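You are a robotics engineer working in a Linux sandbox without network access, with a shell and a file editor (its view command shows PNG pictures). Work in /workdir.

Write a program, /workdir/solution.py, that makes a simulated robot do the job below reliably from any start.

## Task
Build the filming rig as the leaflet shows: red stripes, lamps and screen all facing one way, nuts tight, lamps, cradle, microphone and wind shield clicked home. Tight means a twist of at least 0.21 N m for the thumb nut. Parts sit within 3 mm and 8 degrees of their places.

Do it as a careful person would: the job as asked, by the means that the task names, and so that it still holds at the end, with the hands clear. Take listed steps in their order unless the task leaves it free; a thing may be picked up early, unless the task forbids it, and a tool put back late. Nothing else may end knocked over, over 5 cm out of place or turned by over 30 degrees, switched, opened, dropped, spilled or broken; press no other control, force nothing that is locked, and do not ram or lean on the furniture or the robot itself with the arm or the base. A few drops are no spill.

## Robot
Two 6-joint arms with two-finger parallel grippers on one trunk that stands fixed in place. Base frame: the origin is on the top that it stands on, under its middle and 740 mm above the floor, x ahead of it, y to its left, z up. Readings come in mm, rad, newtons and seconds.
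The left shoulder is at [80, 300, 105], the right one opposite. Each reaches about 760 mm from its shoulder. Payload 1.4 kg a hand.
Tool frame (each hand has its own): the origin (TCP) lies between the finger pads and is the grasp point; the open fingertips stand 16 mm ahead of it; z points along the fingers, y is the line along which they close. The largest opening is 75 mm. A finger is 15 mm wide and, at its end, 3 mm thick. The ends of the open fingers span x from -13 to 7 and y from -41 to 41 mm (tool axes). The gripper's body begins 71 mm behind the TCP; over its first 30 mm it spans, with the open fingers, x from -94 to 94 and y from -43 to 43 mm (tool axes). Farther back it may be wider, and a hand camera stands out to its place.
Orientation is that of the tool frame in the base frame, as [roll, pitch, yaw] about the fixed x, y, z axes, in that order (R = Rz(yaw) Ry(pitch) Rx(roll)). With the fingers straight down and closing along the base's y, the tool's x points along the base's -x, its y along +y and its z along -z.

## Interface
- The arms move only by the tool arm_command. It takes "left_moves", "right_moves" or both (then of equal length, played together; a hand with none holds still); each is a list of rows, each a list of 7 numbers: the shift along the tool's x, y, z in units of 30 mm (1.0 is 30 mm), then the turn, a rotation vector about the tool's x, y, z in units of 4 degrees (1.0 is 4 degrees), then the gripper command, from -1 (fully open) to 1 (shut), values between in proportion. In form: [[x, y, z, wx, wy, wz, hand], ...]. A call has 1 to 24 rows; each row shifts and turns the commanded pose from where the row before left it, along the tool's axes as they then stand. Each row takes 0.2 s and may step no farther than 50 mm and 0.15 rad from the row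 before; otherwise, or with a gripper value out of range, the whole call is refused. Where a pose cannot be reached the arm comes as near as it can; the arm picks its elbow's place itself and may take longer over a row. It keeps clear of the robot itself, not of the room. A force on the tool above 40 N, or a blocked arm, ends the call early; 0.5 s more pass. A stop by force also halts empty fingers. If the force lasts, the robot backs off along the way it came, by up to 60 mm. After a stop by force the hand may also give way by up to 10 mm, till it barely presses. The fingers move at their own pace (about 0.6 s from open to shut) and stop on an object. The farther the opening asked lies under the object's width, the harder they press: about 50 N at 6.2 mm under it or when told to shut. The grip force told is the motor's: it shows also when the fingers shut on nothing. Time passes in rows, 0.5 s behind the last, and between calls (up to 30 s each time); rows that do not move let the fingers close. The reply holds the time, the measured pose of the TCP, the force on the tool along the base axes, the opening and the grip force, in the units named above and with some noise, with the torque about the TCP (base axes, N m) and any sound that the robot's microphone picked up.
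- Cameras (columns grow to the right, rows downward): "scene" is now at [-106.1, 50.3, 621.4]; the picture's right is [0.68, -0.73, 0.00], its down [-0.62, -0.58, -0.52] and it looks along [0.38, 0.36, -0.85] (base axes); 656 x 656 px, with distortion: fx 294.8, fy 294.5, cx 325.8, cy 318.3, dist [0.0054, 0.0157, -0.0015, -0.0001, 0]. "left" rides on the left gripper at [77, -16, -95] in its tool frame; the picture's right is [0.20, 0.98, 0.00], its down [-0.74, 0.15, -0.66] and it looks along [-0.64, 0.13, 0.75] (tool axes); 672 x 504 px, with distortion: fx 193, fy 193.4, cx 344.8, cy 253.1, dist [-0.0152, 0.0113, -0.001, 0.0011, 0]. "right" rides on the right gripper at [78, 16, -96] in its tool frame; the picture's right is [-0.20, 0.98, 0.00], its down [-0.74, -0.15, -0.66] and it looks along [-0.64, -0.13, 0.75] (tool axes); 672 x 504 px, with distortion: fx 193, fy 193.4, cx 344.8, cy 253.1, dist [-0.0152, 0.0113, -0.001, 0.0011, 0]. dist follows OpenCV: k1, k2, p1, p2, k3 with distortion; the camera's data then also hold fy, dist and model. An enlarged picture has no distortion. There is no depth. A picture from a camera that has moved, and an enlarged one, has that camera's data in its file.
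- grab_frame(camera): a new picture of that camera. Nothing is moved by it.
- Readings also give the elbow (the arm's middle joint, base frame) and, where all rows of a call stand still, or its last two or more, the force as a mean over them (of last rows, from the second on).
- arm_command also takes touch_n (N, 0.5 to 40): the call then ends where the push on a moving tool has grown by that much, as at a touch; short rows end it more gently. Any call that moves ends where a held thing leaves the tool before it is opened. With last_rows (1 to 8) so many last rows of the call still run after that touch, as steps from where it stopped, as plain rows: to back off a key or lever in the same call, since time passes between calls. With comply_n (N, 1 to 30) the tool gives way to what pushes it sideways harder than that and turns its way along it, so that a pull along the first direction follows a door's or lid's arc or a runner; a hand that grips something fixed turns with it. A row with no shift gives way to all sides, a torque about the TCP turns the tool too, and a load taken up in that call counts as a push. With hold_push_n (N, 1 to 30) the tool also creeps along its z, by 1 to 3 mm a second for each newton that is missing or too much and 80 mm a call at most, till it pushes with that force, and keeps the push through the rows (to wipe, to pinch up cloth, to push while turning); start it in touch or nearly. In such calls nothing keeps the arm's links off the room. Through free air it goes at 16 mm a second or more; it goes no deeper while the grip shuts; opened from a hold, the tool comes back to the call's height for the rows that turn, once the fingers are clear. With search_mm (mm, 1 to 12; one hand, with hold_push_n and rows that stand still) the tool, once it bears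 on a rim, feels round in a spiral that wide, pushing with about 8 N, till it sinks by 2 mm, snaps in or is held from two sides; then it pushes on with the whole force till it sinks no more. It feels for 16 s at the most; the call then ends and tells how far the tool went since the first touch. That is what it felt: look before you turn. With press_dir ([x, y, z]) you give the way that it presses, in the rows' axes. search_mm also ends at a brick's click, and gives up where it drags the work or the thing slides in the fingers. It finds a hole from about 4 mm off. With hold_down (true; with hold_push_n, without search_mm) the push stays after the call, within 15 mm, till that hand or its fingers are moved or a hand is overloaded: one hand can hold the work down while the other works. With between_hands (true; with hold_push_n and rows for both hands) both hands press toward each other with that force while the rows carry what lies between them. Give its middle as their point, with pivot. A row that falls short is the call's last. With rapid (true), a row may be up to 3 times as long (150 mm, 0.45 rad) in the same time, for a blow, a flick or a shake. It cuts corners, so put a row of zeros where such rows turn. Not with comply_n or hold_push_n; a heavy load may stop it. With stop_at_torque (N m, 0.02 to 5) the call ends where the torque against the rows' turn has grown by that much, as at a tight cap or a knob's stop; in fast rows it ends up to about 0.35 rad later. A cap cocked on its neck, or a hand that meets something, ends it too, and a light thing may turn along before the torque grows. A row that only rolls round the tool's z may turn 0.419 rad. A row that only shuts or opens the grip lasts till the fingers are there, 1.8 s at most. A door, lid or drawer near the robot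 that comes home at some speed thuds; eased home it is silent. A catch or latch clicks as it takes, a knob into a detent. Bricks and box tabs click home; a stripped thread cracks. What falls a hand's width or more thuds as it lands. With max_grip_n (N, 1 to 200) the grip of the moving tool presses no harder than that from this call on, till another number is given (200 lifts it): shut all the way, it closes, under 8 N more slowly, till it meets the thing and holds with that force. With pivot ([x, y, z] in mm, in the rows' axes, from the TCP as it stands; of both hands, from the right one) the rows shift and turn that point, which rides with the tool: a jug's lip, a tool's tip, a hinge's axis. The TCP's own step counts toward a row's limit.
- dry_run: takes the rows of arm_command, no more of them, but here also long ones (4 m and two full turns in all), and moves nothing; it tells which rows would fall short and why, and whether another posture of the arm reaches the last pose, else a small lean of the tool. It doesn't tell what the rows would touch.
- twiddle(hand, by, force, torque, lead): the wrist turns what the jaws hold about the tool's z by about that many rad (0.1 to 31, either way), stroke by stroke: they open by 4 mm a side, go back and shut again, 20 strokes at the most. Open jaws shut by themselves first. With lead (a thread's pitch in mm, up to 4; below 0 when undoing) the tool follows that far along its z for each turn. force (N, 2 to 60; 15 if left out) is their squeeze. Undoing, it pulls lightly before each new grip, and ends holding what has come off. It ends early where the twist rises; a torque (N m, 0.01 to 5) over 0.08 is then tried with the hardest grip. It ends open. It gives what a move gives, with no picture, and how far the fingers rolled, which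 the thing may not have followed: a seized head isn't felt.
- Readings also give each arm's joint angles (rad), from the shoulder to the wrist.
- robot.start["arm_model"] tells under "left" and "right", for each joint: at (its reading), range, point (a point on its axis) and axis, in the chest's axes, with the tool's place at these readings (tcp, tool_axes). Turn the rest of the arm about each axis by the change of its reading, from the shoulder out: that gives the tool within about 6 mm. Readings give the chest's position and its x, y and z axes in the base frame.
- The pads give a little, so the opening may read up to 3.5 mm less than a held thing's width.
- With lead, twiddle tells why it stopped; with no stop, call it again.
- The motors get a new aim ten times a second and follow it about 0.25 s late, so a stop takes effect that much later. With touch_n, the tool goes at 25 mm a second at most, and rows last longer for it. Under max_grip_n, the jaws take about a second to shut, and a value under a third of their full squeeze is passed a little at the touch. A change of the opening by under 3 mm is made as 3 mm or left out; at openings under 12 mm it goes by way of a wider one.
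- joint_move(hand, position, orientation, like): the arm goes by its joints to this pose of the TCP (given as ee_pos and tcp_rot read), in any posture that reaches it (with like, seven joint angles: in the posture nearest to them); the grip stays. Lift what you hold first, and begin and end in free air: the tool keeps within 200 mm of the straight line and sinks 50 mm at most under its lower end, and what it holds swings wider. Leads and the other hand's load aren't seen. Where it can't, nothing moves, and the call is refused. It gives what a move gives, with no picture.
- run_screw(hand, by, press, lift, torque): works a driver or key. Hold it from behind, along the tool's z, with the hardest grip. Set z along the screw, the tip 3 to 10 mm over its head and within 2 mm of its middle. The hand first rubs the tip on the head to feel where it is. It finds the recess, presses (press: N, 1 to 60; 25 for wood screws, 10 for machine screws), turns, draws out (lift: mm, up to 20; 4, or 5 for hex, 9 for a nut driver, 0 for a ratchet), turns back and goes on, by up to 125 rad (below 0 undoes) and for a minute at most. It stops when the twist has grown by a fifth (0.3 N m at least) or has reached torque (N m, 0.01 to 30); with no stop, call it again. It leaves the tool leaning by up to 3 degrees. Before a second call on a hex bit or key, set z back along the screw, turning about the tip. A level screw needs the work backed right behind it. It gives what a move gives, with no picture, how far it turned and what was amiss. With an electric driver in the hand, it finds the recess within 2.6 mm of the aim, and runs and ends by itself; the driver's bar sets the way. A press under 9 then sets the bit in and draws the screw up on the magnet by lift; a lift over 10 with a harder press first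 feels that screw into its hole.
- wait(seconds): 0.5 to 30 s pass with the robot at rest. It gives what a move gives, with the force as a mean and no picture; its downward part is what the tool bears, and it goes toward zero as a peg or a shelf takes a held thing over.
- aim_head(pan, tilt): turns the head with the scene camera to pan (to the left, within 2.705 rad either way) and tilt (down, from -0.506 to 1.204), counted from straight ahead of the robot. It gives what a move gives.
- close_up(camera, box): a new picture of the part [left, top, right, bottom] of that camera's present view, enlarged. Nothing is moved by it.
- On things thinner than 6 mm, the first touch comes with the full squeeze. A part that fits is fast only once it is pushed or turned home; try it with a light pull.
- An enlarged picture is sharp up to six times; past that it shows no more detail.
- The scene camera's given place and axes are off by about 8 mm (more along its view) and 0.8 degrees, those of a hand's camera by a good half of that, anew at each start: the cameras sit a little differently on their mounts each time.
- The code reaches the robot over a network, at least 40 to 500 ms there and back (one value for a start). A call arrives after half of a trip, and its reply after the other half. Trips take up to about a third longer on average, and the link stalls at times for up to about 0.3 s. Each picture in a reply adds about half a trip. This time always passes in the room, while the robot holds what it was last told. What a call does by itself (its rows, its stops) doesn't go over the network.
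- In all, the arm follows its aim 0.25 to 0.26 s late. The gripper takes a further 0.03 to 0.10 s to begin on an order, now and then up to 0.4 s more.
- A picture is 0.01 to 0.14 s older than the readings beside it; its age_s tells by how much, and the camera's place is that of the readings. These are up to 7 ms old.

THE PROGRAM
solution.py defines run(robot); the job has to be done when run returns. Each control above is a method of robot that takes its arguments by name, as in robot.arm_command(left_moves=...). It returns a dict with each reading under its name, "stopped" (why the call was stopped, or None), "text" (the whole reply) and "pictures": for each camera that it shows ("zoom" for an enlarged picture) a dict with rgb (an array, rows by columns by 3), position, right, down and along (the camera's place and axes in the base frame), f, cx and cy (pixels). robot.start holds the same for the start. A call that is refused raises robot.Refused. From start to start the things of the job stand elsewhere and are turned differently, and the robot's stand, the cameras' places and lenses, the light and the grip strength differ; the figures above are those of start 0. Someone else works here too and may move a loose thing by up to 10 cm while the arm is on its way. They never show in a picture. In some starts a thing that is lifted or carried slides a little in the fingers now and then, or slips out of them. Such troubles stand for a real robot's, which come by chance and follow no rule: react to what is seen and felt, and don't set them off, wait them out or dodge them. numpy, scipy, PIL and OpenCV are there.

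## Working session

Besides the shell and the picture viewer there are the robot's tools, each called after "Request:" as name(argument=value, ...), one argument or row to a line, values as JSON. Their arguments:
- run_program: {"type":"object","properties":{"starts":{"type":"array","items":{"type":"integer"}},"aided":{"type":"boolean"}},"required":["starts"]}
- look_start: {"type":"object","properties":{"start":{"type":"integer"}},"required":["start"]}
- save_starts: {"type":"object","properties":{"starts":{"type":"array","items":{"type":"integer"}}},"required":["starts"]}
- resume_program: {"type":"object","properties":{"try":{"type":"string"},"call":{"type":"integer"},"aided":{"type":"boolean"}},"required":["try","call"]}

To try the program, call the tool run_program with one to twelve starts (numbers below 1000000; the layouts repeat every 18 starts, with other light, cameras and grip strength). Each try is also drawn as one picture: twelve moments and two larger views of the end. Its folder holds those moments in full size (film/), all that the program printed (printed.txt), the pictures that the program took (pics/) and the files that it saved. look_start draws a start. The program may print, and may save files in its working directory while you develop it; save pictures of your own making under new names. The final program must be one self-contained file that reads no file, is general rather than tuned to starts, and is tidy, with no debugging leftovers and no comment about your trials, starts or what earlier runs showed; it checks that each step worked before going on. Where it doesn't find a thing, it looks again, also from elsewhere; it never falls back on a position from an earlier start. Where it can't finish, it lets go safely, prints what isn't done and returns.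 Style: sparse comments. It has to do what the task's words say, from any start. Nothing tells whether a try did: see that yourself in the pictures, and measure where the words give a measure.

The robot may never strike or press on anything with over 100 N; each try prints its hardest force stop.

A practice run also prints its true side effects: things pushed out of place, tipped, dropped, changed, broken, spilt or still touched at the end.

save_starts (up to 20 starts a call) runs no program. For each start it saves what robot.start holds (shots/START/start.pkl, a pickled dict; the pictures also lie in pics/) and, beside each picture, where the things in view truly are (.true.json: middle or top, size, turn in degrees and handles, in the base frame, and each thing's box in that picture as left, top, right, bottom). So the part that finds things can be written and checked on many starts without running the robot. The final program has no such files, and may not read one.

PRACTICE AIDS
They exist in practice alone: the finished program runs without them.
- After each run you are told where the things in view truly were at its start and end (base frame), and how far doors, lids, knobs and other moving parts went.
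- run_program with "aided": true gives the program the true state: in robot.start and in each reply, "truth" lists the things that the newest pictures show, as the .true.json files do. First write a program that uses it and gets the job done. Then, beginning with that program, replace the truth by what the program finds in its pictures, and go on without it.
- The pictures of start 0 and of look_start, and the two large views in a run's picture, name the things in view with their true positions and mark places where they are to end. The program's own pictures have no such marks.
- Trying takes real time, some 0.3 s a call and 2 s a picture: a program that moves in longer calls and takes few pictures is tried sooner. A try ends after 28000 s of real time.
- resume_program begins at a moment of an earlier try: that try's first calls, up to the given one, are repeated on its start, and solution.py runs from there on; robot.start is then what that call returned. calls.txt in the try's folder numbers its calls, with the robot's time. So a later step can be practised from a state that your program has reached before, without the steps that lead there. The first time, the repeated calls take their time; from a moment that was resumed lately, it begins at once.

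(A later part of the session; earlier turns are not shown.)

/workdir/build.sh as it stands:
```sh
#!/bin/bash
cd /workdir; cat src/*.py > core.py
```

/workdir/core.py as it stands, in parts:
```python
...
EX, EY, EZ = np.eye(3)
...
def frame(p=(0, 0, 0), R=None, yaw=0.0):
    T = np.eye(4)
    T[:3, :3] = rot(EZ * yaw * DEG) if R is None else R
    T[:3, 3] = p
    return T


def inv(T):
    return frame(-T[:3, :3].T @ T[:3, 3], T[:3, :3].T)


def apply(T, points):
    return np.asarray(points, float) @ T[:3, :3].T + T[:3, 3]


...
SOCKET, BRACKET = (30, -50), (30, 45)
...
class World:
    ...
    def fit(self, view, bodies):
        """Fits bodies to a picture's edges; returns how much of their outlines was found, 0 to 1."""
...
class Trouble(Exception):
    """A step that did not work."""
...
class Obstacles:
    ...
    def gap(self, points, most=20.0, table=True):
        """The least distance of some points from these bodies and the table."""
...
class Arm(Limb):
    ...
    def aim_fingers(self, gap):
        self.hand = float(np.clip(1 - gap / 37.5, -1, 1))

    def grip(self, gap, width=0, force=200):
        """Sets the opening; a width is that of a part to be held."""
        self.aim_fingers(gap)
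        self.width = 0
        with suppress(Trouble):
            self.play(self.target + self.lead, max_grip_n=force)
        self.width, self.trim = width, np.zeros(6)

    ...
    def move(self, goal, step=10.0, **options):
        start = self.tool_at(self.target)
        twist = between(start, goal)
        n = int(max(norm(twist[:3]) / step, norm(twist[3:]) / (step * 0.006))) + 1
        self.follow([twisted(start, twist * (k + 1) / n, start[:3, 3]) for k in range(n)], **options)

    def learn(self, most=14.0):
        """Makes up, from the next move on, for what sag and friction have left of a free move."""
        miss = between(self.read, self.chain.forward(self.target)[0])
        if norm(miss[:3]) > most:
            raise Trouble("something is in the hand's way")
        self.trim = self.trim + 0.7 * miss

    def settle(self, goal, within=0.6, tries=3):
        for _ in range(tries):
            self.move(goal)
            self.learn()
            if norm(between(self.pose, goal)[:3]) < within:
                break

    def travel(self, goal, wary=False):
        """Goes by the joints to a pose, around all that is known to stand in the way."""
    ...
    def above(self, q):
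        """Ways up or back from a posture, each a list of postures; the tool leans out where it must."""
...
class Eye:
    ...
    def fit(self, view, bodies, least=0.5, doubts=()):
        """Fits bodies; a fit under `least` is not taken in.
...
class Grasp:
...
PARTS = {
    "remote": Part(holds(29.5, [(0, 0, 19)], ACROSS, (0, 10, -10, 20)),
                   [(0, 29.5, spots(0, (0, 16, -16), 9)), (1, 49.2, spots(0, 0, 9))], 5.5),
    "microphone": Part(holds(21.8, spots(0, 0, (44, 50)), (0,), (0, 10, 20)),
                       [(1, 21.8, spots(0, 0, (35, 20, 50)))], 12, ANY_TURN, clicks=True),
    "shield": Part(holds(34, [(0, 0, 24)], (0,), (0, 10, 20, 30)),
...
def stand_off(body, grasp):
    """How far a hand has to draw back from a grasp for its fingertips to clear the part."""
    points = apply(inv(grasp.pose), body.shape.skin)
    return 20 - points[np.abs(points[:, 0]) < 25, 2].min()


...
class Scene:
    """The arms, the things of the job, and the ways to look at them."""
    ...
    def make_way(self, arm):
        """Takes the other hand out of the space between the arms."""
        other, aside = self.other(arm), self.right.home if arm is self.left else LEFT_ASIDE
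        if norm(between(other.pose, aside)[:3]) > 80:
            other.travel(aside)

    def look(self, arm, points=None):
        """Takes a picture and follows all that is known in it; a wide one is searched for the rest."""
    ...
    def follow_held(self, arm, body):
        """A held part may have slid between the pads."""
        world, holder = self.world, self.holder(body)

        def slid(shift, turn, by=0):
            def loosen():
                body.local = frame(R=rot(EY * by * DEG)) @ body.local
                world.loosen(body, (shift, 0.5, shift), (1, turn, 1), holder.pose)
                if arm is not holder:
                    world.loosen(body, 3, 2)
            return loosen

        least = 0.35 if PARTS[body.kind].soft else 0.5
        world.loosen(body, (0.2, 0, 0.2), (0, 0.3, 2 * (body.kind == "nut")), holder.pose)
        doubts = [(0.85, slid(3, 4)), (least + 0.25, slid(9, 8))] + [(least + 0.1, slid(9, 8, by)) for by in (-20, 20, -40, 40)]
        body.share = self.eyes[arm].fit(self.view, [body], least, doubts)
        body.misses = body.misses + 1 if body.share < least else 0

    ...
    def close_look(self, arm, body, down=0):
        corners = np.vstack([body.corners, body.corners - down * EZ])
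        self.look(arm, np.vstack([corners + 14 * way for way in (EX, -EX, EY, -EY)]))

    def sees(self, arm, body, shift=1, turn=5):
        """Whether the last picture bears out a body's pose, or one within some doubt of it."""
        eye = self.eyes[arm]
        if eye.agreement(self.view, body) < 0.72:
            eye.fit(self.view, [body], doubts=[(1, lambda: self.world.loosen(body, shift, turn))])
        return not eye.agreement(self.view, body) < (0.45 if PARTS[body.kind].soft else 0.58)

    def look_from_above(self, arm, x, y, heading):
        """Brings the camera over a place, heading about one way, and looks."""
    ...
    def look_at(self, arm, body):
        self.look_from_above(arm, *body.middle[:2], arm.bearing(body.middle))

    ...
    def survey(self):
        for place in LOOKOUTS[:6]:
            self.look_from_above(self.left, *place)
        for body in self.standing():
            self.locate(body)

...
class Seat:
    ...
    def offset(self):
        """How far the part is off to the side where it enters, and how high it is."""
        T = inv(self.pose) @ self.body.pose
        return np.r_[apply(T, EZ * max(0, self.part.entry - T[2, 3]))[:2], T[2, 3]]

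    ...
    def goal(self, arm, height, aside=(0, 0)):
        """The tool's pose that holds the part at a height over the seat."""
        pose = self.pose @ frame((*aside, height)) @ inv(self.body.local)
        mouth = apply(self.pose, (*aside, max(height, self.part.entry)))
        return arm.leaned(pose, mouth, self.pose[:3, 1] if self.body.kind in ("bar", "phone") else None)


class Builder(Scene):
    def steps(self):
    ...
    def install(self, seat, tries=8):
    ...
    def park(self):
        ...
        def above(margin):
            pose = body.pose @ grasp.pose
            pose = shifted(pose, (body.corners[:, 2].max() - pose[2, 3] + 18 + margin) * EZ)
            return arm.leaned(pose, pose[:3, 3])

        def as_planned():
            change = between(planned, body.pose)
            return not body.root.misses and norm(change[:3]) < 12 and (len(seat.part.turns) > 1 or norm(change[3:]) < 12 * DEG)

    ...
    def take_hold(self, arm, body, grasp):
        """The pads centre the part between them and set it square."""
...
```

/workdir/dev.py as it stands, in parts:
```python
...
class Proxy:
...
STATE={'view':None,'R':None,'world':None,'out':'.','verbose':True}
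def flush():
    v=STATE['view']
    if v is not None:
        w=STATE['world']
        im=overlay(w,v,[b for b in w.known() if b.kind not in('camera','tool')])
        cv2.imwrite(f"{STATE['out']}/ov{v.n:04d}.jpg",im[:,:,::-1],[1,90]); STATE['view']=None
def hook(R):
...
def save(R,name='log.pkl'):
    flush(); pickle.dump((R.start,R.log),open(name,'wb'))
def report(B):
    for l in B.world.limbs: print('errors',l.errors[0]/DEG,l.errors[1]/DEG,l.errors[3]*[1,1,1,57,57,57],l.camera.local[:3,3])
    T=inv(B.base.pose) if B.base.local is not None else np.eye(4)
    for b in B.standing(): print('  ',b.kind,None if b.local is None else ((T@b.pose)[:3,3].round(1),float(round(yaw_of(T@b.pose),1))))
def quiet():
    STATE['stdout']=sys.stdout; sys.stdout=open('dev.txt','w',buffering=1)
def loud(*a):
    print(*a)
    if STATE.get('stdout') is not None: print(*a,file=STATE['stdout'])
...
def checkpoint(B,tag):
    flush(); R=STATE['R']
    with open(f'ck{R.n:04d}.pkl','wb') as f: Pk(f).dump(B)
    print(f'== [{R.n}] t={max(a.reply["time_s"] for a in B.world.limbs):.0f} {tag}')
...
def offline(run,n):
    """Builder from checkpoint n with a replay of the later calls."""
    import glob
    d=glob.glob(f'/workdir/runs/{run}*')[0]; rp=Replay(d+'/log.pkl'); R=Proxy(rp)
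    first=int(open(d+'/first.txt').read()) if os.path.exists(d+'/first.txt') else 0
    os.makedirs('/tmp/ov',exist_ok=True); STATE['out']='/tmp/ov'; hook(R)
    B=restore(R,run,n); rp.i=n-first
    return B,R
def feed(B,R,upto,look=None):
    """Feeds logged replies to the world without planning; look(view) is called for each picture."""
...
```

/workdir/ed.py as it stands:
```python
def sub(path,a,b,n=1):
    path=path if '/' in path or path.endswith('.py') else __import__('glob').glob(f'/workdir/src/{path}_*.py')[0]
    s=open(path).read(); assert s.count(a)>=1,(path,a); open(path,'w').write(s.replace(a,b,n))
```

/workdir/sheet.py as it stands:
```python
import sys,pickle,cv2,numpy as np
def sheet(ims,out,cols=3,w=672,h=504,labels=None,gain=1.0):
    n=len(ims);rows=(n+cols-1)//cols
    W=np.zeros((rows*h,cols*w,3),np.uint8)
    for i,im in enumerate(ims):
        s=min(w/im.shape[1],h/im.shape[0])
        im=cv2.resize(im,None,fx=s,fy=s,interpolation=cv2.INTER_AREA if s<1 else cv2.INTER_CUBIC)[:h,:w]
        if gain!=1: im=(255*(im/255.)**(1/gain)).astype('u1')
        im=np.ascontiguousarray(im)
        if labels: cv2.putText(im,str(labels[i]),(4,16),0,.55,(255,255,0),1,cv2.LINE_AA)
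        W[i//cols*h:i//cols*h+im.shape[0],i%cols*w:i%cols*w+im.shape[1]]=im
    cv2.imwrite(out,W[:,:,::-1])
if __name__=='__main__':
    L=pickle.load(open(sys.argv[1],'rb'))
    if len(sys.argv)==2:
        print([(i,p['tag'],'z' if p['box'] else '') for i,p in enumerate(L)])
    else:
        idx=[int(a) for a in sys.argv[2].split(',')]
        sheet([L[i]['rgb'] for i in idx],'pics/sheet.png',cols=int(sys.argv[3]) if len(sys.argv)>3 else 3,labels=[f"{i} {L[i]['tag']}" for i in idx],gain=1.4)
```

```bash
cd /workdir
python3 - <<'E'
from ed import sub
sub('70','arm.learn(6)','arm.learn(25)')
sub('70','taker.learn(6)','taker.learn(25)')
sub('70','(*BRACKET, 12)','(*BRACKET, 13.5)')
sub('70','''        gap, width = (grasp.width - 10,) * 2 if PARTS[body.kind].soft else (0, grasp.width)
        arm.grip(gap, width)
        if not arm.holds or abs(arm.gap - width) > 3.5:
''','''        soft = PARTS[body.kind].soft
        arm.grip(0, grasp.width, 7 if soft else 200)
        if not arm.holds or not -3.5 - 9 * soft < arm.gap - grasp.width < 3.5:
''')
sub('70','''                if seat.offset()[2] > max(height - 2.5, end + 3):
''','''                if seat.offset()[2] < min(end + 5, seat.part.entry - 1.3):
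                    break
                if seat.offset()[2] > max(height - 2.5, end + 3):
''')
sub('70','''        taker.travel(body.pose @ grasp.pose @ frame(-(back + 15) * EZ))
        self.look(taker)
        taker.settle(body.pose @ grasp.pose @ frame(-back * EZ), tries=1)
        self.close_look(taker, body)
        if not self.sees(taker, body, 5):
            raise Trouble("the other hand does not see it")
''','''        taker.travel(body.pose @ grasp.pose @ frame(-(back + FAR) * EZ), wary=True)
        self.look(taker)
        for away in (back + 25, back):
            if not self.sees(taker, body, 12):
                raise Trouble("the other hand does not see it")
            taker.settle(body.pose @ grasp.pose @ frame(-away * EZ), tries=1)
            self.close_look(taker, body)
''')
sub('65','''MEETINGS = [(340, 0, 180), (320, -60, 200), (380, 60, 160), (300, 20, 240)]
''','''MEETINGS = [(340, 0, 180), (320, -60, 200), (380, 60, 160), (300, 20, 240)]
FAR = 65    # how far short of a part the other hand first stops, its errors being unknown there
''')
sub('65','''        return all(solids.gap(apply(T, points - coming * EZ) + going * EZ, self.margin, table=False) >= self.margin
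                   for coming, going in ((0, 0), (15, 0), (0, 15), (35, 0), (0, 35)))
''','''        steps = [(coming, going, self.margin) for coming, going in ((0, 0), (15, 0), (0, 15), (35, 0), (0, 35))]
        return all(solids.gap(apply(T, points - coming * EZ) + going * EZ, margin, table=False) >= margin
                   for coming, going, margin in steps + [(stand_off(self.body, taken) + FAR, 0, 25)])
''')
sub('65','''        for arm, grasp in ((taker, taken), (giver, given)):
            way = np.array([grasp.pose, grasp.pose @ frame(-(stand_off(self.body, grasp) + 15) * EZ)])
''','''        for arm, grasp, away in ((taker, taken, FAR), (giver, given, 15)):
            way = np.array([grasp.pose, grasp.pose @ frame(-(stand_off(self.body, grasp) + away) * EZ)])
''')
sub('65','''np.abs(q[..., 5]).max(1) ** 2 / 3
''','''np.abs(q[..., 5]).max(1) ** 2 / 3
        cost += np.abs(q[:, 0, 4] - np.pi / 2)
''')
sub('68','''            for thing in (self.trays[0], self.base):
                self.look_at(self.right, thing)
''','''            for place in ((230, -40, 60), (260, 60, 100), (300, 120, 20), (200, 150, 70)):
                self.look_from_above(self.right, *place)
''')
E
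./build.sh; cat plan_t.py | head -60; cat lay.py | head -30; python3 lay.py | head -40
```

```text
import sys;sys.path.insert(0,'/workdir')
from dev import *
import json
def setup(n,off=None):
    d=pickle.load(open(f'/workdir/shots/{n}/start.pkl','rb'))
    class F:
        start=d
    B=Builder(F);T={}
    for t in json.load(open(f'/workdir/shots/{n}/pics/000_scene.true.json'))['things']: T.setdefault(t['name'],[]).append(frame([*t['centre'][:2],0],yaw=t['yaw']-90))
    B.base.local=T['rig base'][0];B.bar.local=T['cross bar'][0];B.remote.local=T['shutter remote'][0]
    for b,t in zip(B.nuts,T['thumb nut']*2): b.local=t
    B.trays[1].local=T['phone cradle'][0]@frame([5,0,0]);a,b=T['battery pack'];B.trays[0].local=frame((a[:3,3]+b[:3,3])/2,a[:3,:3])@frame([-10,0,0])
    B.shield.local=frame((B.remote.local[:3,3]+B.base.local[:3,3]+[80,-130,0])/2)
    if off is not None: B.left.errors[0]=np.array(off)*DEG
    B.right_calibrated=True
    return B
hd=lambda T:round(np.arctan2(-T[0,1],T[1,1])/DEG)
def line(w,b,g,pose,tag,t):
    T=pose@g.pose; q=w.joints_for(T)
    print(f'  {tag} {w.side[0]} {b.kind:10s}',g.pose[:3,3].round(),'w',g.width,'drop',g.drop,'at',T[:3,3].round(),'head',hd(T),'lean',round(np.arccos(-T[2,2])/DEG),'room',w.chain.room(q).round(),'self',w.chain.self_gap(q).round(),f'{time.time()-t:.1f}s')
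def hold(B,w,b,g): w.grasp=g; b.parent,b.local=w.tool,inv(g.pose)
def plan(B,s,verb):
    b=s.body; t=time.time(); w,g=B.plan_pick(s); verb=verb or w is B.right or not g.final
    if verb: line(w,b,g,b.pose,'pick',t)
    hold(B,w,b,g)
    def ho(giver,body,grasp,pose):
        line(giver,b,giver.grasp,pose,' give',t); line(B.other(giver),b,grasp,pose,' take',t); hold(B,B.other(giver),b,grasp)
    def pd(arm,body): raise Trouble('put down')
    B.hand_over=ho; B.put_down=pd
    w=B.ready_hand(s)
    if verb: line(w,b,w.grasp,s.pose,'  set',t)
VERB='-v' in sys.argv; KINDS=[a for a in sys.argv if a in PARTS]
if __name__=='__main__':
  for a in [x for x in sys.argv[1:] if ':' in x]:
    n,off=map(int,a.split(':'));B=setup(n,(0,0,0,off,0,0) if off<10 else np.random.default_rng(off+100*n).normal(size=6)*(2,1.5,1.5,2.5,2,2));print('start',a,B.base.local[:3,3])
    for s in B.steps():
        try: plan(B,s,VERB or s.body.kind in KINDS)
        except Trouble as e: print('  FAIL',s.body.kind,e)
        s.body.parent,s.body.local=s.parent,s.local
import json,glob,pickle
for s in range(18):
    seen={}
    for c in ['scene','left','right']:
        d=json.load(open(f'shots/{s}/pics/000_{c}.true.json'))
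        for t in d['things']:
            seen[(t['name'],tuple(t['centre']))]=t
    d=pickle.load(open(f'shots/{s}/start.pkl','rb'))
    print('start',s,d['head pan, tilt'],d['pictures']['scene']['position'],d['pictures']['scene']['f'],d['pictures']['left']['f'],d['pictures']['left']['rgb'].shape, d['left_ee_pos'],d['right_ee_pos'])
    print('   ', '; '.join(f"{k[0]} {[int(x) for x in k[1]]} {int(t['yaw'])}" for k,t in sorted(seen.items())))
start 0 [0.75, 1.021] [-106.1   50.3  621.4] 294.8 193.0 (504, 672, 3) [397.0, 296.5, 118.8] [398.5, -296.4, 118.9]
    battery pack [195, 55, 31] 82; battery pack [209, 150, 31] 82; cross bar [395, 383, 7] 87; phone cradle [213, 718, 45] 98; rig base [240, 400, 61] 90; shutter remote [393, 79, 9] 61; smartphone [158, 710, 40] 98; spacer tube [263, 788, 44] 98; spacer tube [272, 727, 44] 98; stick microphone [281, 665, 49] 98; thumb nut [398, 697, 8] 105; thumb nut [447, 617, 8] 83; video lamp [132, 64, 44] 82; video lamp [146, 159, 44] 82; warm filter [245, 48, 35] 82; warm filter [258, 143, 35] 82
start 1 [0.483, 0.918] [-88.5  37.6 629.3] 259.9 193.0 (504, 672, 3) [399.3, 296.4, 110.6] [398.7, -296.4, 117.2]
    battery pack [193, 36, 31] 83; battery pack [205, 132, 31] 83; cross bar [393, 385, 7] 97; phone cradle [208, 744, 45] 65; rig base [240, 400, 61] 90; shutter remote [426, 133, 9] 88; smartphone [158, 767, 40] 65; spacer tube [262, 719, 44] 65; spacer tube [288, 775, 44] 65; stick microphone [236, 662, 49] 65; thumb nut [304, 571, 8] 108; thumb nut [422, 617, 8] 104; video lamp [129, 44, 44] 83; video lamp [142, 140, 44] 83; warm filter [242, 30, 35] 83; warm filter [255, 125, 35] 83
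start 2 [0.579, 1.058] [-100.5   38.9  618.8] 347.0 193.0 (504, 672, 3) [399.1, 296.2, 101.4] [398.7, -296.2, 119.0]
    battery pack [190, 14, 31] 93; battery pack [195, -82, 31] 93; cross bar [406, 304, 7] 95; phone cradle [204, 593, 45] 98; rig base [240, 300, 61] 90; shutter remote [408, 3, 9] 126; smartphone [149, 585, 40] 98; spacer tube [255, 662, 44] 98; spacer tube [263, 601, 44] 98; stick microphone [272, 539, 49] 98; thumb nut [393, 589, 8] 110; thumb nut [412, 511, 8] 68; video lamp [126, 11, 44] 93; video lamp [132, -85, 44] 93; warm filter [240, 17, 35] 93; warm filter [245, -79, 35] 93
start 3 [0.712, 1.031] [-104.8   47.7  620.6] 251.0 193.0 (504, 672, 3) [397.7, 296.2, 117.0] [396.1, -297.0, 124.0]
    battery pack [200, 204, 31] 92; battery pack [203, 108, 31] 92; cross bar [406, 391, 7] 74; phone cradle [190, 720, 45] 76; rig base [240, 400, 61] 90; shutter remote [345, 73, 9] 92; smartphone [137, 734, 40] 76; spacer tube [248, 705, 44] 76; spacer tube [264, 765, 44] 76; stick microphone [233, 645, 49] 76; thumb nut [341, 686, 8] 119; thumb nut [384, 620, 8] 124; video lamp [136, 203, 44] 92; video lamp [139, 107, 44] 92; warm filter [250, 206, 35] 92; warm filter [253, 110, 35] 92
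start 4 [0.546, 1.051] [-98.8  37.2 619.3] 302.2 193.0 (504, 672, 3) [394.5, 296.2, 112.8] [398.5, -296.8, 119.3]
    battery pack [205, -23, 31] 90; battery pack [205, 73, 31] 90; cross bar [363, 356, 7] 93; phone cradle [178, 679, 45] 92; rig base [240, 350, 61] 90; shutter remote [437, 62, 9] 70; smartphone [123, 677, 40] 92; spacer tube [235, 743, 44] 92; spacer tube [238, 681, 44] 92; stick microphone [240, 619, 49] 92; thumb nut [345, 557, 8] 108; thumb nut [363, 637, 8] 112; video lamp [141, -22, 44] 90; video lamp [141, 74, 44] 90; warm filter [255, -23, 35] 90; warm filter [255, 73, 35] 90
start 5 [0.693, 0.935] [-98.6  51.  628. ] 260.7 193.0 (504, 672, 3) [398.6, 296.9, 115.7] [395.2, -296.5, 123.0]
    battery pack [223, 169, 31] 103; battery pack [245, 75, 31] 103; cross bar [385, 423, 7] 82; phone cradle [176, 679, 45] 94; rig base [240, 400, 61] 90; shutter remote [385, 83, 9] 114; smartphone [121, 676, 40] 94; spacer tube [232, 745, 44] 94; spacer tube [236, 683, 44] 94; stick microphone [240, 621, 49] 94; thumb nut [303, 653, 8] 94; thumb nut [374, 720, 8] 113; video lamp [161, 154, 44] 103; video lamp [183, 61, 44] 103; warm filter [272, 180, 35] 103; warm filter [294, 86, 35] 103
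start 6 [0.567, 1.031] [-98.4  39.2 620.6] 292.6 193.0 (504, 672, 3) [396.4, 296.8, 112.4] [398.5, -296.5, 118.6]
    battery pack [206, 103, 31] 111; battery pack [240, 14, 31] 111; cross bar [402, 387, 7] 80; phone cradle [218, 720, 45] 79; rig base [240, 400, 61] 90; shutter remote [450, 165, 9] 90; smartphone [164, 731, 40] 79; spacer tube [277, 708, 44] 79; spacer tube [289, 769, 44] 79; stick microphone [265, 647, 49] 79; thumb nut [368, 629, 8] 67; thumb nut [424, 593, 8] 121; video lamp [146, 81, 44] 111; video lamp [180, -9, 44] 111; warm filter [252, 121, 35] 111; warm filter [287, 32, 35] 111
start 7 [0.515, 0.942] [-91.   39.1 627.4] 341.1 193.0 (504, 672, 3) [399.0, 296.6, 103.3] [399.9, -296.4, 120.5]
    battery pack [235, -97, 31] 81; battery pack [250, -2, 31] 81; cross bar [413, 324, 7] 78; phone cradle [210, 564, 45] 98; rig base [240, 300, 61] 90; shutter remote [392, -2, 9] 100; smartphone [156, 556, 40] 98; spacer tube [261, 635, 44] 98; spacer tube [270, 573, 44] 98; stick microphone [279, 512, 49] 98; thumb nut [366, 522, 8] 80; thumb nut [436, 553, 8] 62; video lamp [172, -87, 44] 81; video lamp [187, 8, 44] 81; warm filter [285, -105, 35] 81; warm filter [300, -10, 35] 81
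start 8 [0.538, 0.869] [-87.7  43.  633.3] 243.5 193.0 (504, 672, 3) [398.8, 296.2, 109.4] [397.5, -296.7, 122.2]
    battery pack [186, 142, 31] 119; battery pack [233, 59, 31] 119; cross bar [425, 402, 7] 85; phone cradle [212, 720, 45] 77; rig base [240, 400, 61] 90; shutter remote [369, 94, 9] 122; smartphone [159, 733, 40] 77; spacer tube [271, 707, 44] 77; spacer tube [285, 767, 44] 77; stick microphone [257, 646, 49] 77; thumb nut [272, 570, 8] 99; thumb nut [405, 716, 8] 60; video lamp [130, 111, 44] 119; video lamp [177, 27, 44] 119; warm filter [230, 167, 35] 119; warm filter [277, 83, 35] 119
start 9 [0.602, 1.03] [-98.8  42.1 618.9] 281.1 193.0 (504, 672, 3) [397.5, 295.9, 117.6] [395.3, -297.2, 124.2]
    battery pack [230, 67, 31] 101; battery pack [247, -28, 31] 101; cross bar [409, 306, 7] 102; phone cradle [221, 617, 45] 73; rig base [240, 300, 61] 90; shutter remote [436, 58, 9] 126; smartphone [168, 633, 40] 73; spacer tube [278, 599, 44] 73; spacer tube [296, 659, 44] 73; stick microphone [261, 540, 49] 73; thumb nut [385, 555, 8] 125; thumb nut [445, 505, 8] 117; video lamp [167, 55, 44] 101; video lamp [185, -40, 44] 101; warm filter [279, 76, 35] 101; warm filter [297, -19, 35] 101
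start 10 [0.593, 1.101] [-103.8   37.8  615.6] 333.4 193.0 (504, 672, 3) [397.0, 296.0, 112.1] [398.2, -296.5, 118.8]
    battery pack [172, 11, 31] 107; battery pack [200, -81, 31] 107; cross bar [373, 284, 7] 96; phone cradle [179, 591, 45] 88; rig base [240, 300, 61] 90; shutter remote [333, -42, 9] 68; smartphone [124, 594, 40] 88; spacer tube [239, 589, 44] 88; spacer tube [241, 651, 44] 88; stick microphone [236, 527, 49] 88; thumb nut [312, 574, 8] 62; thumb nut [389, 558, 8] 81; video lamp [111, -7, 44] 107; video lamp [139, -99, 44] 107; warm filter [220, 25, 35] 107; warm filter [248, -67, 35] 107
start 11 [0.586, 0.997] [-97.   41.9 623.3] 300.6 193.0 (504, 672, 3) [397.2, 296.8, 104.9] [401.1, -296.4, 116.8]
    battery pack [172, 58, 31] 62; battery pack [218, 142, 31] 62; cross bar [396, 402, 7] 104; phone cradle [195, 700, 45] 82; rig base [240, 400, 61] 90; shutter remote [433, 179, 9] 90; smartphone [141, 708, 40] 82; spacer tube [254, 692, 44] 82; spacer tube [263, 753, 44] 82; stick microphone [246, 630, 49] 82; thumb nut [342, 639, 8] 54; thumb nut [446, 601, 8] 71; video lamp [116, 88, 44] 62; video lamp [161, 173, 44] 62; warm filter [216, 34, 35] 62; warm filter [261, 119, 35] 62
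start 12 [0.586, 1.114] [-104.5   37.   614.8] 270.5 193.0 (504, 672, 3) [399.3, 296.3, 112.3] [397.8, -296.2, 119.5]
    battery pack [177, -83, 31] 78; battery pack [197, 11, 31] 78; cross bar [406, 294, 7] 94; phone cradle [226, 581, 45] 98; rig base [240, 300, 61] 90; shutter remote [364, -41, 9] 124; smartphone [172, 573, 40] 98; spacer tube [277, 651, 44] 98; spacer tube [285, 589, 44] 98; stick microphone [294, 528, 49] 98; thumb nut [393, 507, 8] 71; thumb nut [457, 577, 8] 96; video lamp [115, -70, 44] 78; video lamp [134, 24, 44] 78; warm filter [226, -93, 35] 78; warm filter [246, 1, 35] 78
start 13 [0.572, 1.023] [-98.   39.9 621.3] 320.3 193.0 (504, 672, 3) [398.0, 296.3, 112.5] [398.1, -296.8, 119.0]
    battery pack [198, 82, 31] 91; battery pack [200, -14, 31] 91; cross bar [379, 334, 7] 85; phone cradle [196, 656, 45] 82; rig base [240, 350, 61] 90; shutter remote [411, 26, 9] 73; smartphone [142, 664, 40] 82; spacer tube [255, 648, 44] 82; spacer tube [264, 709, 44] 82; stick microphone [247, 587, 49] 82; thumb nut [355, 567, 8] 105; thumb nut [394, 670, 8] 80; video lamp [134, 81, 44] 91; video lamp [136, -15, 44] 91; warm filter [247, 83, 35] 91; warm filter [250, -13, 35] 91
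start 14 [0.482, 1.061] [-97.1  32.8 618.5] 326.6 193.0 (504, 672, 3) [398.1, 296.2, 111.6] [399.3, -296.2, 118.2]
    battery pack [198, -70, 31] 65; battery pack [238, 17, 31] 65; cross bar [409, 283, 7] 103; phone cradle [224, 591, 45] 88; rig base [240, 300, 61] 90; shutter remote [432, -12, 9] 73; smartphone [169, 593, 40] 88; spacer tube [284, 589, 44] 88; spacer tube [286, 651, 44] 88; stick microphone [282, 527, 49] 88; thumb nut [357, 583, 8] 100; thumb nut [431, 478, 8] 116; video lamp [140, -44, 44] 65; video lamp [180, 44, 44] 65; warm filter [243, -91, 35] 65; warm filter [283, -4, 35] 65
start 15 [0.623, 0.958] [-96.4  45.6 626.2] 273.2 193.0 (504, 672, 3) [397.9, 297.2, 112.0] [398.7, -296.3, 119.0]
    battery pack [173, -55, 31] 72; battery pack [203, 36, 31] 72; cross bar [418, 280, 7] 81; phone cradle [210, 568, 45] 93; rig base [240, 300, 61] 90; shutter remote [352, -18, 9] 61; smartphone [155, 565, 40] 93; spacer tube [267, 633, 44] 93; spacer tube [270, 571, 44] 93; stick microphone [273, 509, 49] 93; thumb nut [367, 479, 8] 88; thumb nut [415, 503, 8] 95; video lamp [112, -35, 44] 72; video lamp [142, 56, 44] 72; warm filter [220, -71, 35] 72; warm filter [251, 20, 35] 72
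start 16 [0.67, 0.949] [-98.3  49.  626.9] 315.1 193.0 (504, 672, 3) [398.2, 296.2, 111.8] [398.2, -297.1, 118.0]
    battery pack [213, 142, 31] 105; battery pack [238, 49, 31] 105; cross bar [414, 421, 7] 93; phone cradle [185, 650, 45] 96; rig base [240, 400, 61] 90; shutter remote [379, 67, 9] 79; smartphone [130, 644, 40] 96; spacer tube [238, 717, 44] 96; spacer tube [244, 656, 44] 96; stick microphone [250, 594, 49] 96; thumb nut [350, 598, 8] 58; thumb nut [432, 624, 8] 114; video lamp [151, 125, 44] 105; video lamp [176, 33, 44] 105; warm filter [261, 155, 35] 105; warm filter [286, 62, 35] 105
start 17 [0.508, 0.979] [-92.9  37.2 624.5] 267.6 193.0 (504, 672, 3) [397.5, 295.8, 105.1] [399.6, -296.5, 128.5]
    battery pack [205, 28, 31] 104; battery pack [228, -65, 31] 104; cross bar [390, 327, 7] 77; phone cradle [178, 638, 45] 80; rig base [240, 300, 61] 90; shutter remote [367, -29, 9] 90; smartphone [124, 647, 40] 80; spacer tube [237, 628, 44] 80; spacer tube [247, 689, 44] 80; stick microphone [227, 567, 49] 80; thumb nut [232, 485, 8] 111; thumb nut [333, 573, 8] 64; video lamp [143, 13, 44] 104; video lamp [166, -80, 44] 104; warm filter [253, 40, 35] 104; warm filter [276, -53, 35] 104
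```

```bash
cd /workdir; python3 - <<'E'
from ed import sub
sub('70','''            self.make_way(arm)
            arm.aim_fingers(grasp.width + 16)
            arm.travel(above(12))
            self.look(arm)
            if as_planned():
                arm.move(above(3))
''','''            arm.aim_fingers(grasp.width + 16)
            self.approach(arm, above, 12)
            if as_planned():
                arm.move(above(3))
''')
sub('70','''        self.make_way(arm)
        arm.heard, seat.stuck = "", False
        arm.travel(seat.goal(arm, part.entry + part.rim + 16))
        self.look(arm)
''','''        arm.heard, seat.stuck = "", False
        self.approach(arm, partial(seat.goal, arm), part.entry + part.rim + 16)
''')
sub('70','''    # Picking up
''','''    def approach(self, arm, goal, height):
        """Goes to goal(height) and looks; the right hand, whose errors are less known, first looks from higher up."""
        self.make_way(arm)
        if arm is self.right:
            with suppress(Trouble):
                arm.travel(goal(height + 45))
                self.look(arm)
        arm.travel(goal(height))
        self.look(arm)

    # Picking up
''')
sub('10','import cache','import cache, partial')
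E
./build.sh; (time python3 plan_t.py 2:0 3:0 7:11 9:12 10:3 12:-3 14:13 15:14 17:15) 2>&1 | cut -c1-170
```

```text
start 2:0 [240. 300.   0.]
  pick l phone      [ 0. 56. 54.] w 8.4 drop 0 at [142. 641.  58.] head 98 lean 0 room [21.] self [154.] 1.8s
   give l phone      [-0. 56. 54.] w 8.4 drop 0 at [409. 109. 167.] head 56 lean 30 room [37.] self [225.] 2.4s
   take r phone      [  0. -58.  56.] w 8.4 drop 0 at [351.  11. 153.] head 56 lean 67 room [22.] self [225.] 2.4s
    set r phone      [ -0. -58.  56.] w 8.4 drop 0 at [200. 242. 190.] head 90 lean 55 room [22.] self [271.] 2.4s
start 3:0 [240. 400.   0.]
  pick r battery    [ 0.  0. 52.] w 11.7 drop 4 at [200. 204.  56.] head 92 lean 55 room [35.] self [306.] 0.3s
    set r battery    [-0.  0. 52.] w 11.7 drop 11 at [184. 265. 180.] head 90 lean 55 room [20.] self [272.] 0.3s
start 7:11 [240. 300.   0.]
  pick l phone      [ 0. 56. 54.] w 8.4 drop 0 at [148. 612.  58.] head 98 lean 0 room [23.] self [146.] 1.8s
   give l phone      [-0. 56. 54.] w 8.4 drop 0 at [409. 109. 167.] head 56 lean 30 room [36.] self [224.] 2.5s
   take r phone      [  0. -58.  56.] w 8.4 drop 0 at [351.  11. 153.] head 56 lean 63 room [25.] self [223.] 2.5s
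    set r phone      [ -0. -58.  56.] w 8.4 drop 0 at [200. 242. 190.] head 90 lean 50 room [17.] self [243.] 2.5s
start 9:12 [240. 300.   0.]
  pick l phone      [ 0. 30. 54.] w 8.4 drop 0 at [177. 662.  58.] head 73 lean 0 room [17.] self [143.] 1.5s
   give l phone      [ 0. 30. 54.] w 8.4 drop 0 at [402.  98. 165.] head 56 lean 30 room [33.] self [230.] 2.1s
   take r phone      [  0. -58.  56.] w 8.4 drop 0 at [358.  22. 155.] head 56 lean 71 room [21.] self [240.] 2.1s
    set r phone      [  0. -58.  56.] w 8.4 drop 0 at [200. 242. 190.] head 90 lean 60 room [26.] self [293.] 2.1s
start 10:3 [240. 300.   0.]
  pick l phone      [ 0. 56. 54.] w 8.4 drop 0 at [126. 649.  58.] head 88 lean 0 room [23.] self [153.] 1.5s
   give l phone      [-0. 56. 54.] w 8.4 drop 0 at [406. 110. 156.] head 63 lean 15 room [23.] self [211.] 2.0s
   take r phone      [  0. -58.  56.] w 8.4 drop 0 at [354.  10. 164.] head 63 lean 54 room [31.] self [225.] 2.0s
    set r phone      [ -0. -58.  56.] w 8.4 drop 0 at [200. 242. 190.] head 90 lean 55 room [22.] self [271.] 2.0s
start 12:-3 [240. 300.   0.]
  pick l phone      [ 0. 56. 54.] w 8.4 drop 0 at [164. 629.  58.] head 98 lean 0 room [19.] self [148.] 1.7s
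   give l phone      [-0. 56. 54.] w 8.4 drop 0 at [405. 103. 166.] head 56 lean 30 room [36.] self [218.] 2.3s
   take r phone      [  0. -45.  56.] w 8.4 drop 0 at [355.  17. 154.] head 56 lean 71 room [20.] self [234.] 2.3s
    set r phone      [  0. -45.  56.] w 8.4 drop 0 at [200. 255. 190.] head 90 lean 60 room [24.] self [291.] 2.3s
start 14:13 [240. 300.   0.]
  pick l phone      [ 0. 56. 54.] w 8.4 drop 0 at [171. 649.  58.] head 88 lean 0 room [22.] self [161.] 1.6s
   give l phone      [-0. 56. 54.] w 8.4 drop 0 at [406. 110. 156.] head 63 lean 15 room [23.] self [212.] 2.1s
   take r phone      [  0. -58.  56.] w 8.4 drop 0 at [354.  10. 164.] head 63 lean 54 room [31.] self [224.] 2.1s
    set r phone      [ -0. -58.  56.] w 8.4 drop 0 at [200. 242. 190.] head 90 lean 55 room [22.] self [271.] 2.1s
start 15:14 [240. 300.   0.]
  pick l phone      [ 0. 56. 54.] w 8.4 drop 0 at [152. 621.  58.] head 93 lean 0 room [25.] self [159.] 1.6s
   give l phone      [-0. 56. 54.] w 8.4 drop 0 at [409. 109. 167.] head 56 lean 30 room [35.] self [236.] 2.2s
   take r phone      [  0. -58.  56.] w 8.4 drop 0 at [351.  11. 153.] head 56 lean 63 room [25.] self [223.] 2.2s
    set r phone      [ -0. -58.  56.] w 8.4 drop 0 at [200. 242. 190.] head 90 lean 50 room [17.] self [244.] 2.2s
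start 17:15 [240. 300.   0.]
  pick l phone      [ 0. 56. 54.] w 8.4 drop 0 at [134. 703.  58.] head 80 lean 15 room [29.] self [180.] 1.5s
   give l phone      [ 0. 56. 54.] w 8.4 drop 0 at [415. 105. 153.] head 56 lean 30 room [34.] self [228.] 2.1s
   take r phone      [  0. -58.  56.] w 8.4 drop 0 at [345.  15. 167.] head 56 lean 63 room [26.] self [222.] 2.1s
    set r phone      [  0. -58.  56.] w 8.4 drop 0 at [200. 242. 190.] head 90 lean 65 room [30.] self [307.] 2.1s

real	0m33.565s
user	0m36.010s
sys	0m0.116s
```

```bash
cd /workdir; ls runs | tail -20; grep -h FALLEN runs/024_start5/printed.txt runs/024_start6/printed.txt runs/024_start12/printed.txt | cut -c1-200
```

```text
022_start2
022_start3
022_start4
022_start8
023_start0
023_start1
023_start11
023_start2
023_start3
023_start4
023_start7
023_start8
024_start12
024_start2
024_start3
024_start4
024_start5
024_start6
024_start8
024_start9
FALLEN remote 45 [339. 381.  61.] ([337.0, 375.0, 15.0], [50.0, 30.0, 18.0], 106.0)
FALLEN microphone 69 [275. 417.  51.] ([328.0, 381.0, 11.0], [22.0, 22.0, 81.0], -169.0)
FALLEN shield 92 [311. 324.  70.] None
FALLEN tube 116 [265. 569. 107.] ([324.0, 583.0, 11.0], [22.0, 22.0, 80.0], 111.0)
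FALLEN nut 147 [299. 617.  36.] ([312.0, 612.0, 8.0], [30.0, 30.0, 15.0], 96.0)
FALLEN nut 171 [302. 644. 103.] ([312.0, 612.0, 8.0], [30.0, 30.0, 15.0], 96.0)
FALLEN cradle 196 [207. 558. 108.] ([219.0, 557.0, 37.0], [156.0, 20.0, 74.0], 92.0)
FALLEN lamp 221 [169. 179.  47.] ([183.0, 61.0, 44.0], [54.0, 44.0, 72.0], 103.0)
FALLEN lamp 245 [192.  85.  59.] ([91.0, 17.0, 34.0], [54.0, 44.0, 72.0], 89.0)
FALLEN battery 269 [207. 383. 165.] ([126.0, 368.0, 6.0], [36.0, 12.0, 54.0], 86.0)
FALLEN battery 293 [224. 322. 120.] ([266.0, 246.0, 12.0], [36.0, 12.0, 54.0], -76.0)
FALLEN filter 318 [301. 202.  78.] ([272.0, 180.0, 35.0], [46.0, 4.0, 62.0], 103.0)
FALLEN filter 343 [258. 300. 102.] ([295.0, 303.0, 24.0], [46.0, 4.0, 62.0], 110.0)
FALLEN phone 370 [196. 433. 163.] ([230.0, 453.0, 37.0], [147.0, 9.0, 71.0], 46.0)
FALLEN bar 395 [202. 412. 151.] ([239.0, 414.0, 34.0], [320.0, 36.0, 14.0], 96.0)
FALLEN remote 45 [394. 352.  41.] ([384.0, 347.0, 23.0], [50.0, 30.0, 18.0], 89.0)
FALLEN microphone 70 [312. 544.  46.] ([302.0, 544.0, 41.0], [22.0, 22.0, 81.0], 79.0)
FALLEN shield 95 [285. 298.  45.] None
FALLEN tube 121 [325. 539. 131.] ([380.0, 570.0, 11.0], [22.0, 22.0, 80.0], 33.0)
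FALLEN tube 146 [229. 510. 145.] ([219.0, 506.0, 52.0], [22.0, 22.0, 80.0], 90.0)
FALLEN nut 170 [329. 408. 137.] ([366.0, 404.0, 8.0], [30.0, 30.0, 15.0], 49.0)
FALLEN nut 195 [274. 546. 116.] ([249.0, 567.0, 8.0], [30.0, 30.0, 15.0], -9.0)
FALLEN cradle 220 [260. 615.  87.] ([209.0, 596.0, 26.0], [156.0, 20.0, 74.0], 92.0)
FALLEN lamp 245 [220. 272. 119.] ([298.0, 231.0, 27.0], [54.0, 44.0, 72.0], -52.0)
FALLEN lamp 269 [220.  31.  89.] ([81.0, 11.0, 36.0], [54.0, 44.0, 72.0], 109.0)
FALLEN battery 294 [251.  21.  85.] ([218.0, 8.0, 26.0], [36.0, 12.0, 54.0], 113.0)
FALLEN battery 318 [221. 333. 150.] ([370.0, 108.0, 6.0], [36.0, 12.0, 54.0], 0.0)
FALLEN filter 343 [304.  64.  44.] ([326.0, 55.0, 14.0], [46.0, 4.0, 62.0], 111.0)
FALLEN filter 367 [218. 380. 173.] ([252.0, 333.0, 23.0], [46.0, 4.0, 62.0], 47.0)
FALLEN phone 393 [232. 474. 160.] ([225.0, 405.0, 86.0], [147.0, 9.0, 71.0], 175.0)
FALLEN bar 419 [254. 417. 134.] ([250.0, 411.0, 27.0], [320.0, 36.0, 14.0], 75.0)
FALLEN cradle 601 [240. 502.  83.] ([222.0, 495.0, 30.0], [156.0, 20.0, 74.0], 86.0)
FALLEN lamp 627 [225. 389. 126.] ([332.0, 311.0, 28.0], [54.0, 44.0, 72.0], -158.0)
FALLEN lamp 652 [150. -23.  66.] ([155.0, -24.0, 56.0], [54.0, 44.0, 72.0], 81.0)
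FALLEN battery 676 [229.  -7.  95.] ([225.0, 2.0, 41.0], [36.0, 12.0, 54.0], 78.0)
FALLEN battery 700 [246. 127. 100.] ([288.0, 113.0, 6.0], [36.0, 12.0, 54.0], 73.0)
FALLEN filter 725 [285.  22. 104.] ([249.0, 0.0, 35.0], [46.0, 4.0, 62.0], 78.0)
FALLEN filter 749 [264. 222. 160.] ([342.0, 10.0, 2.0], [46.0, 4.0, 62.0], 82.0)
FALLEN phone 785 [157. 591.  81.] ([117.0, 569.0, 15.0], [147.0, 9.0, 71.0], 96.0)
```

```bash
cd /workdir; cp solution.py old/sol_drop_024.py; cat > /tmp/sh.py <<'E'
import sys;sys.path.insert(0,'/workdir')
from dev import *
B,R=offline('024_start9',76)
import re
print([ (i+1,k) for i,(k,kw,r) in enumerate(R._r.rec) if 76<=i<100 and k!='arm_command'])
E
python3 /tmp/sh.py; grep -n "shield" runs/024_start9/dev.txt | head -40 | cut -c1-150
```

```text
[(77, 'joint_move'), (79, 'grab_frame'), (81, 'close_up'), (83, 'close_up'), (86, 'joint_move'), (88, 'grab_frame'), (89, 'joint_move'), (91, 'grab_frame'), (93, 'close_up'), (95, 'close_up')]
10:   [6] find shield True [363.  69.   0.] 0 0.1s
28:   shield (array([ 124.8, -229.9,    0. ]), 0.4)
106:   [79] fit shield+0 0.75 moved [ 0.1  0.3 -2. ] 0.4deg 0.1s
108:   [81] fit shield+0 0.88 moved [0.1 0.3 0.8] 0.1deg 0.1s
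109:   [81] agreement shield 0.90
110:   [81] agreement shield 0.90
112:   [83] fit shield+0 0.88 moved [-0.  -0.1  0.5] 0.1deg 0.0s
113:   [83] agreement shield 0.91
114:   [83] agreement shield 0.91
120:   [88] fit shield+0 0.48 moved [ 6.3 -4.8 -3. ] 5.2deg 0.1s
123:   [91] fit shield+0 0.48 moved [ 0.1  0.2 -0.5] 1.4deg 0.2s
126:   [93] fit shield+0 0.54 moved [  3.1 -13.8  13.4] 39.4deg 0.3s
129:   [95] fit shield+0 0.45 moved [ 0.  -0.1  0. ] 0.1deg 0.1s
137:   [102] fit shield+0 0.45 moved [ 0.  -0.1 -0. ] 0.2deg 0.4s
140:   [104] fit shield+0 0.47 moved [-0.   0.4 -0. ] 0.9deg 0.2s
147:   [110] fit shield+0 0.48 moved [ 0.  -0.1  0. ] 0.3deg 0.1s
150:   [112] fit shield+0 0.48 moved [ 0.  0. -0.] 0.1deg 0.1s
158:   [119] fit shield+0 0.45 moved [-0.  0.  0.] 0.1deg 0.1s
161:   [121] fit shield+0 0.42 moved [ 0.  -0.1  0. ] 0.5deg 0.4s
166:Trouble with the shield: it does not go in.
172:   [132] fit shield+0 0.43 moved [ -0.2 -18.    4.8] 44.3deg 0.7s
175:   [134] fit shield+0 0.40 moved [-0.  -0.2 -0.7] 1.8deg 0.5s
178:   [136] fit shield+0 0.40 moved [ 0.  -0.   0.1] 0.2deg 0.4s
186:   [143] fit shield+0 0.95 moved [-1.4 -6.5 12.8] 4.5deg 0.1s
189:   [145] fit shield+0 0.94 moved [-0.  -0.   0.2] 0.3deg 0.0s
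202:   [157] agreement shield 0.97
203:   [157] agreement shield 0.97
217:== [171] t=309 2 shield done
```

```bash
cd /workdir; cat > /tmp/sh.py <<'E'
import sys;sys.path.insert(0,'/workdir')
from dev import *
B,R=offline('024_start9',76)
for a in B.arms: a.trim=np.zeros(6)
seat=list(B.steps())[2]; STATE['seat']=seat
feed(B,R,85); a=B.left
print(a.gap, R._r.rec[83][1], R._r.rec[84][1].keys())
g=Grasp(inv(B.shield.pose)@a.pose,34); B.take_hold(a,B.shield,g)
feed(B,R,136); flush()
E
python3 /tmp/sh.py 2>&1 | cut -c1-160; cat ov.py
```

```text
   [79] fit base+2 0.77 moved [-0.2 -0.   0. ] 0.0deg 0.1s
   [79] fit shield+0 0.75 moved [ 0.1  0.3 -2. ] 0.4deg 0.1s
   [81] fit shield+0 0.88 moved [0.1 0.3 0.8] 0.1deg 0.0s
   [83] fit shield+0 0.88 moved [-0.  -0.1  0.5] 0.1deg 0.0s
   [85] STOP stopped in row 1 (left hand): the force on the tool passed its limit at 40 N (the readings are from after the stop); the commanded pose is now the 
23.3 {'left_moves': [[0.012022030050913676, 0.02189054937676455, 0.1417571503302958, 0.010635903506785442, -0.04882164060368191, 0.028309641477877855, -0.333333
   [88] fit base+2 0.83 moved [-0.2 -0.1 -0. ] 0.0deg 0.1s
   [88] fit shield+0 0.90 moved [ 0.4  0.1 14.1] 3.7deg 0.1s
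   [91] fit base+2 0.69 moved [ 0.1 -0.4 -0.9] 0.0deg 0.3s
   [91] fit shield+0 0.91 moved [-0.2  0.3  0.3] 0.2deg 0.0s
   [93] fit base+2 0.86 moved [-0.  -0.8 -0.1] 0.2deg 0.1s
   [93] fit shield+0 0.87 moved [-0.1  0.2  0.5] 0.6deg 0.0s
   [95] fit base+2 0.80 moved [0.  0.6 0.4] 0.4deg 0.1s
   [95] fit shield+0 0.90 moved [-0.   0.1  0.2] 0.5deg 0.0s
   [102] fit base+2 0.79 moved [-0.1 -0.1 -0.2] 0.2deg 0.1s
   [102] fit shield+0 0.93 moved [-0.   0.1  0.1] 0.4deg 0.0s
   [104] fit base+2 0.81 moved [ 0.1 -0.   0.1] 0.0deg 0.1s
   [104] fit shield+0 0.92 moved [-0.   0.1  0. ] 0.3deg 0.0s
   [110] fit base+2 0.80 moved [-0.  -0.1  0. ] 0.1deg 0.1s
   [110] fit shield+0 0.94 moved [-0.   0.1  0. ] 0.3deg 0.0s
   [112] fit base+2 0.79 moved [0.  0.3 0. ] 0.1deg 0.1s
   [112] fit shield+0 0.94 moved [-0.  0.  0.] 0.2deg 0.0s
   [119] fit base+2 0.80 moved [-0.  -0.4 -0.1] 0.1deg 0.1s
   [119] fit shield+0 0.95 moved [-0.  0. -0.] 0.2deg 0.0s
   [121] fit base+2 0.81 moved [-0.2  0.4  0. ] 0.1deg 0.1s
   [121] fit shield+0 0.95 moved [-0.  0. -0.] 0.2deg 0.0s
   [132] fit base+2 0.74 moved [-1.3 -0.1  0.4] 0.2deg 0.1s
   [132] fit shield+0 0.84 moved [ 0.  -0.3 -0.1] 0.2deg 0.1s
   [134] fit base+2 0.77 moved [-0.9  1.3  0.1] 0.3deg 0.2s
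   [134] fit shield+0 0.94 moved [-0.   0.   0.1] 0.1deg 0.0s
   [136] fit base+2 0.79 moved [-0.2  0.  -0.1] 0.0deg 0.2s
   [136] fit shield+0 0.96 moved [ 0.  -0.   0.1] 0.1deg 0.0s
import sys,glob,cv2
from sheet import sheet
d=sys.argv[1] if sys.argv[1].startswith('/') else glob.glob(f'runs/{sys.argv[1]}*')[0]
fs=sorted(glob.glob(d+'/ov*.jpg'))
if len(sys.argv)<3: print([int(f[-8:-4]) for f in fs]); sys.exit()
sel=[]
for a in sys.argv[2].split(','):
    lo,hi=(a.split('-')*2)[:2]; sel+=[f for f in fs if int(lo)<=int(f[-8:-4])<=int(hi)]
sel=sel[:12];c=int(sys.argv[3]) if len(sys.argv)>3 else min(3,len(sel))
sheet([cv2.imread(f)[:,:,::-1] for f in sel],'pics/sheet.png',cols=c,labels=[f[-8:-4] for f in sel])
```

```bash
cd /workdir; python3 - <<'E'
from ed import sub
sub('68','''        least = 0.35 if PARTS[body.kind].soft else 0.5
''','')
sub('68','''[(0.85, slid(3, 4)), (least + 0.25, slid(9, 8))] + [(least + 0.1, slid(9, 8, by)) for by in (-20, 20, -40, 40)]''','''[(0.85, slid(3, 4)), (0.75, slid(9, 8))] + [(0.6, slid(9, 8, by)) for by in (-20, 20, -40, 40)]''')
sub('68','''fit(self.view, [body], least, doubts)
        body.misses = body.misses + 1 if body.share < least else 0''','''fit(self.view, [body], doubts=doubts)
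        body.misses = body.misses + 1 if body.share < 0.5 else 0''')
sub('68','< (0.45 if PARTS[body.kind].soft else 0.58)','< 0.58')
E
./build.sh
cat > solution.py <<'E'
import sys; sys.path.insert(0,'/workdir')
from dev import *
def run(robot):
    quiet(); R=Proxy(robot); hook(R); t0=time.time()
    try:
        B=Builder(R); B.survey(); report(B); checkpoint(B,'survey')
        for k,seat in enumerate(B.steps()):
            STATE['seat']=seat
            B.install(seat); checkpoint(B,f'{k} {seat.body.kind} done')
        B.park(); report(B); loud('finished')
    except Exception:
        print(traceback.format_exc()); loud(traceback.format_exc()[-200:])
    loud('calls',R.n,'pics',R.npic,'real',round(time.time()-t0))
    save(R)
E
cp solution.py old/sol_plain.py; df -h /workdir | tail -1; du -sh runs
```

```text
/dev/vda        252G   11G   71G  14% /
9.4G	runs
```

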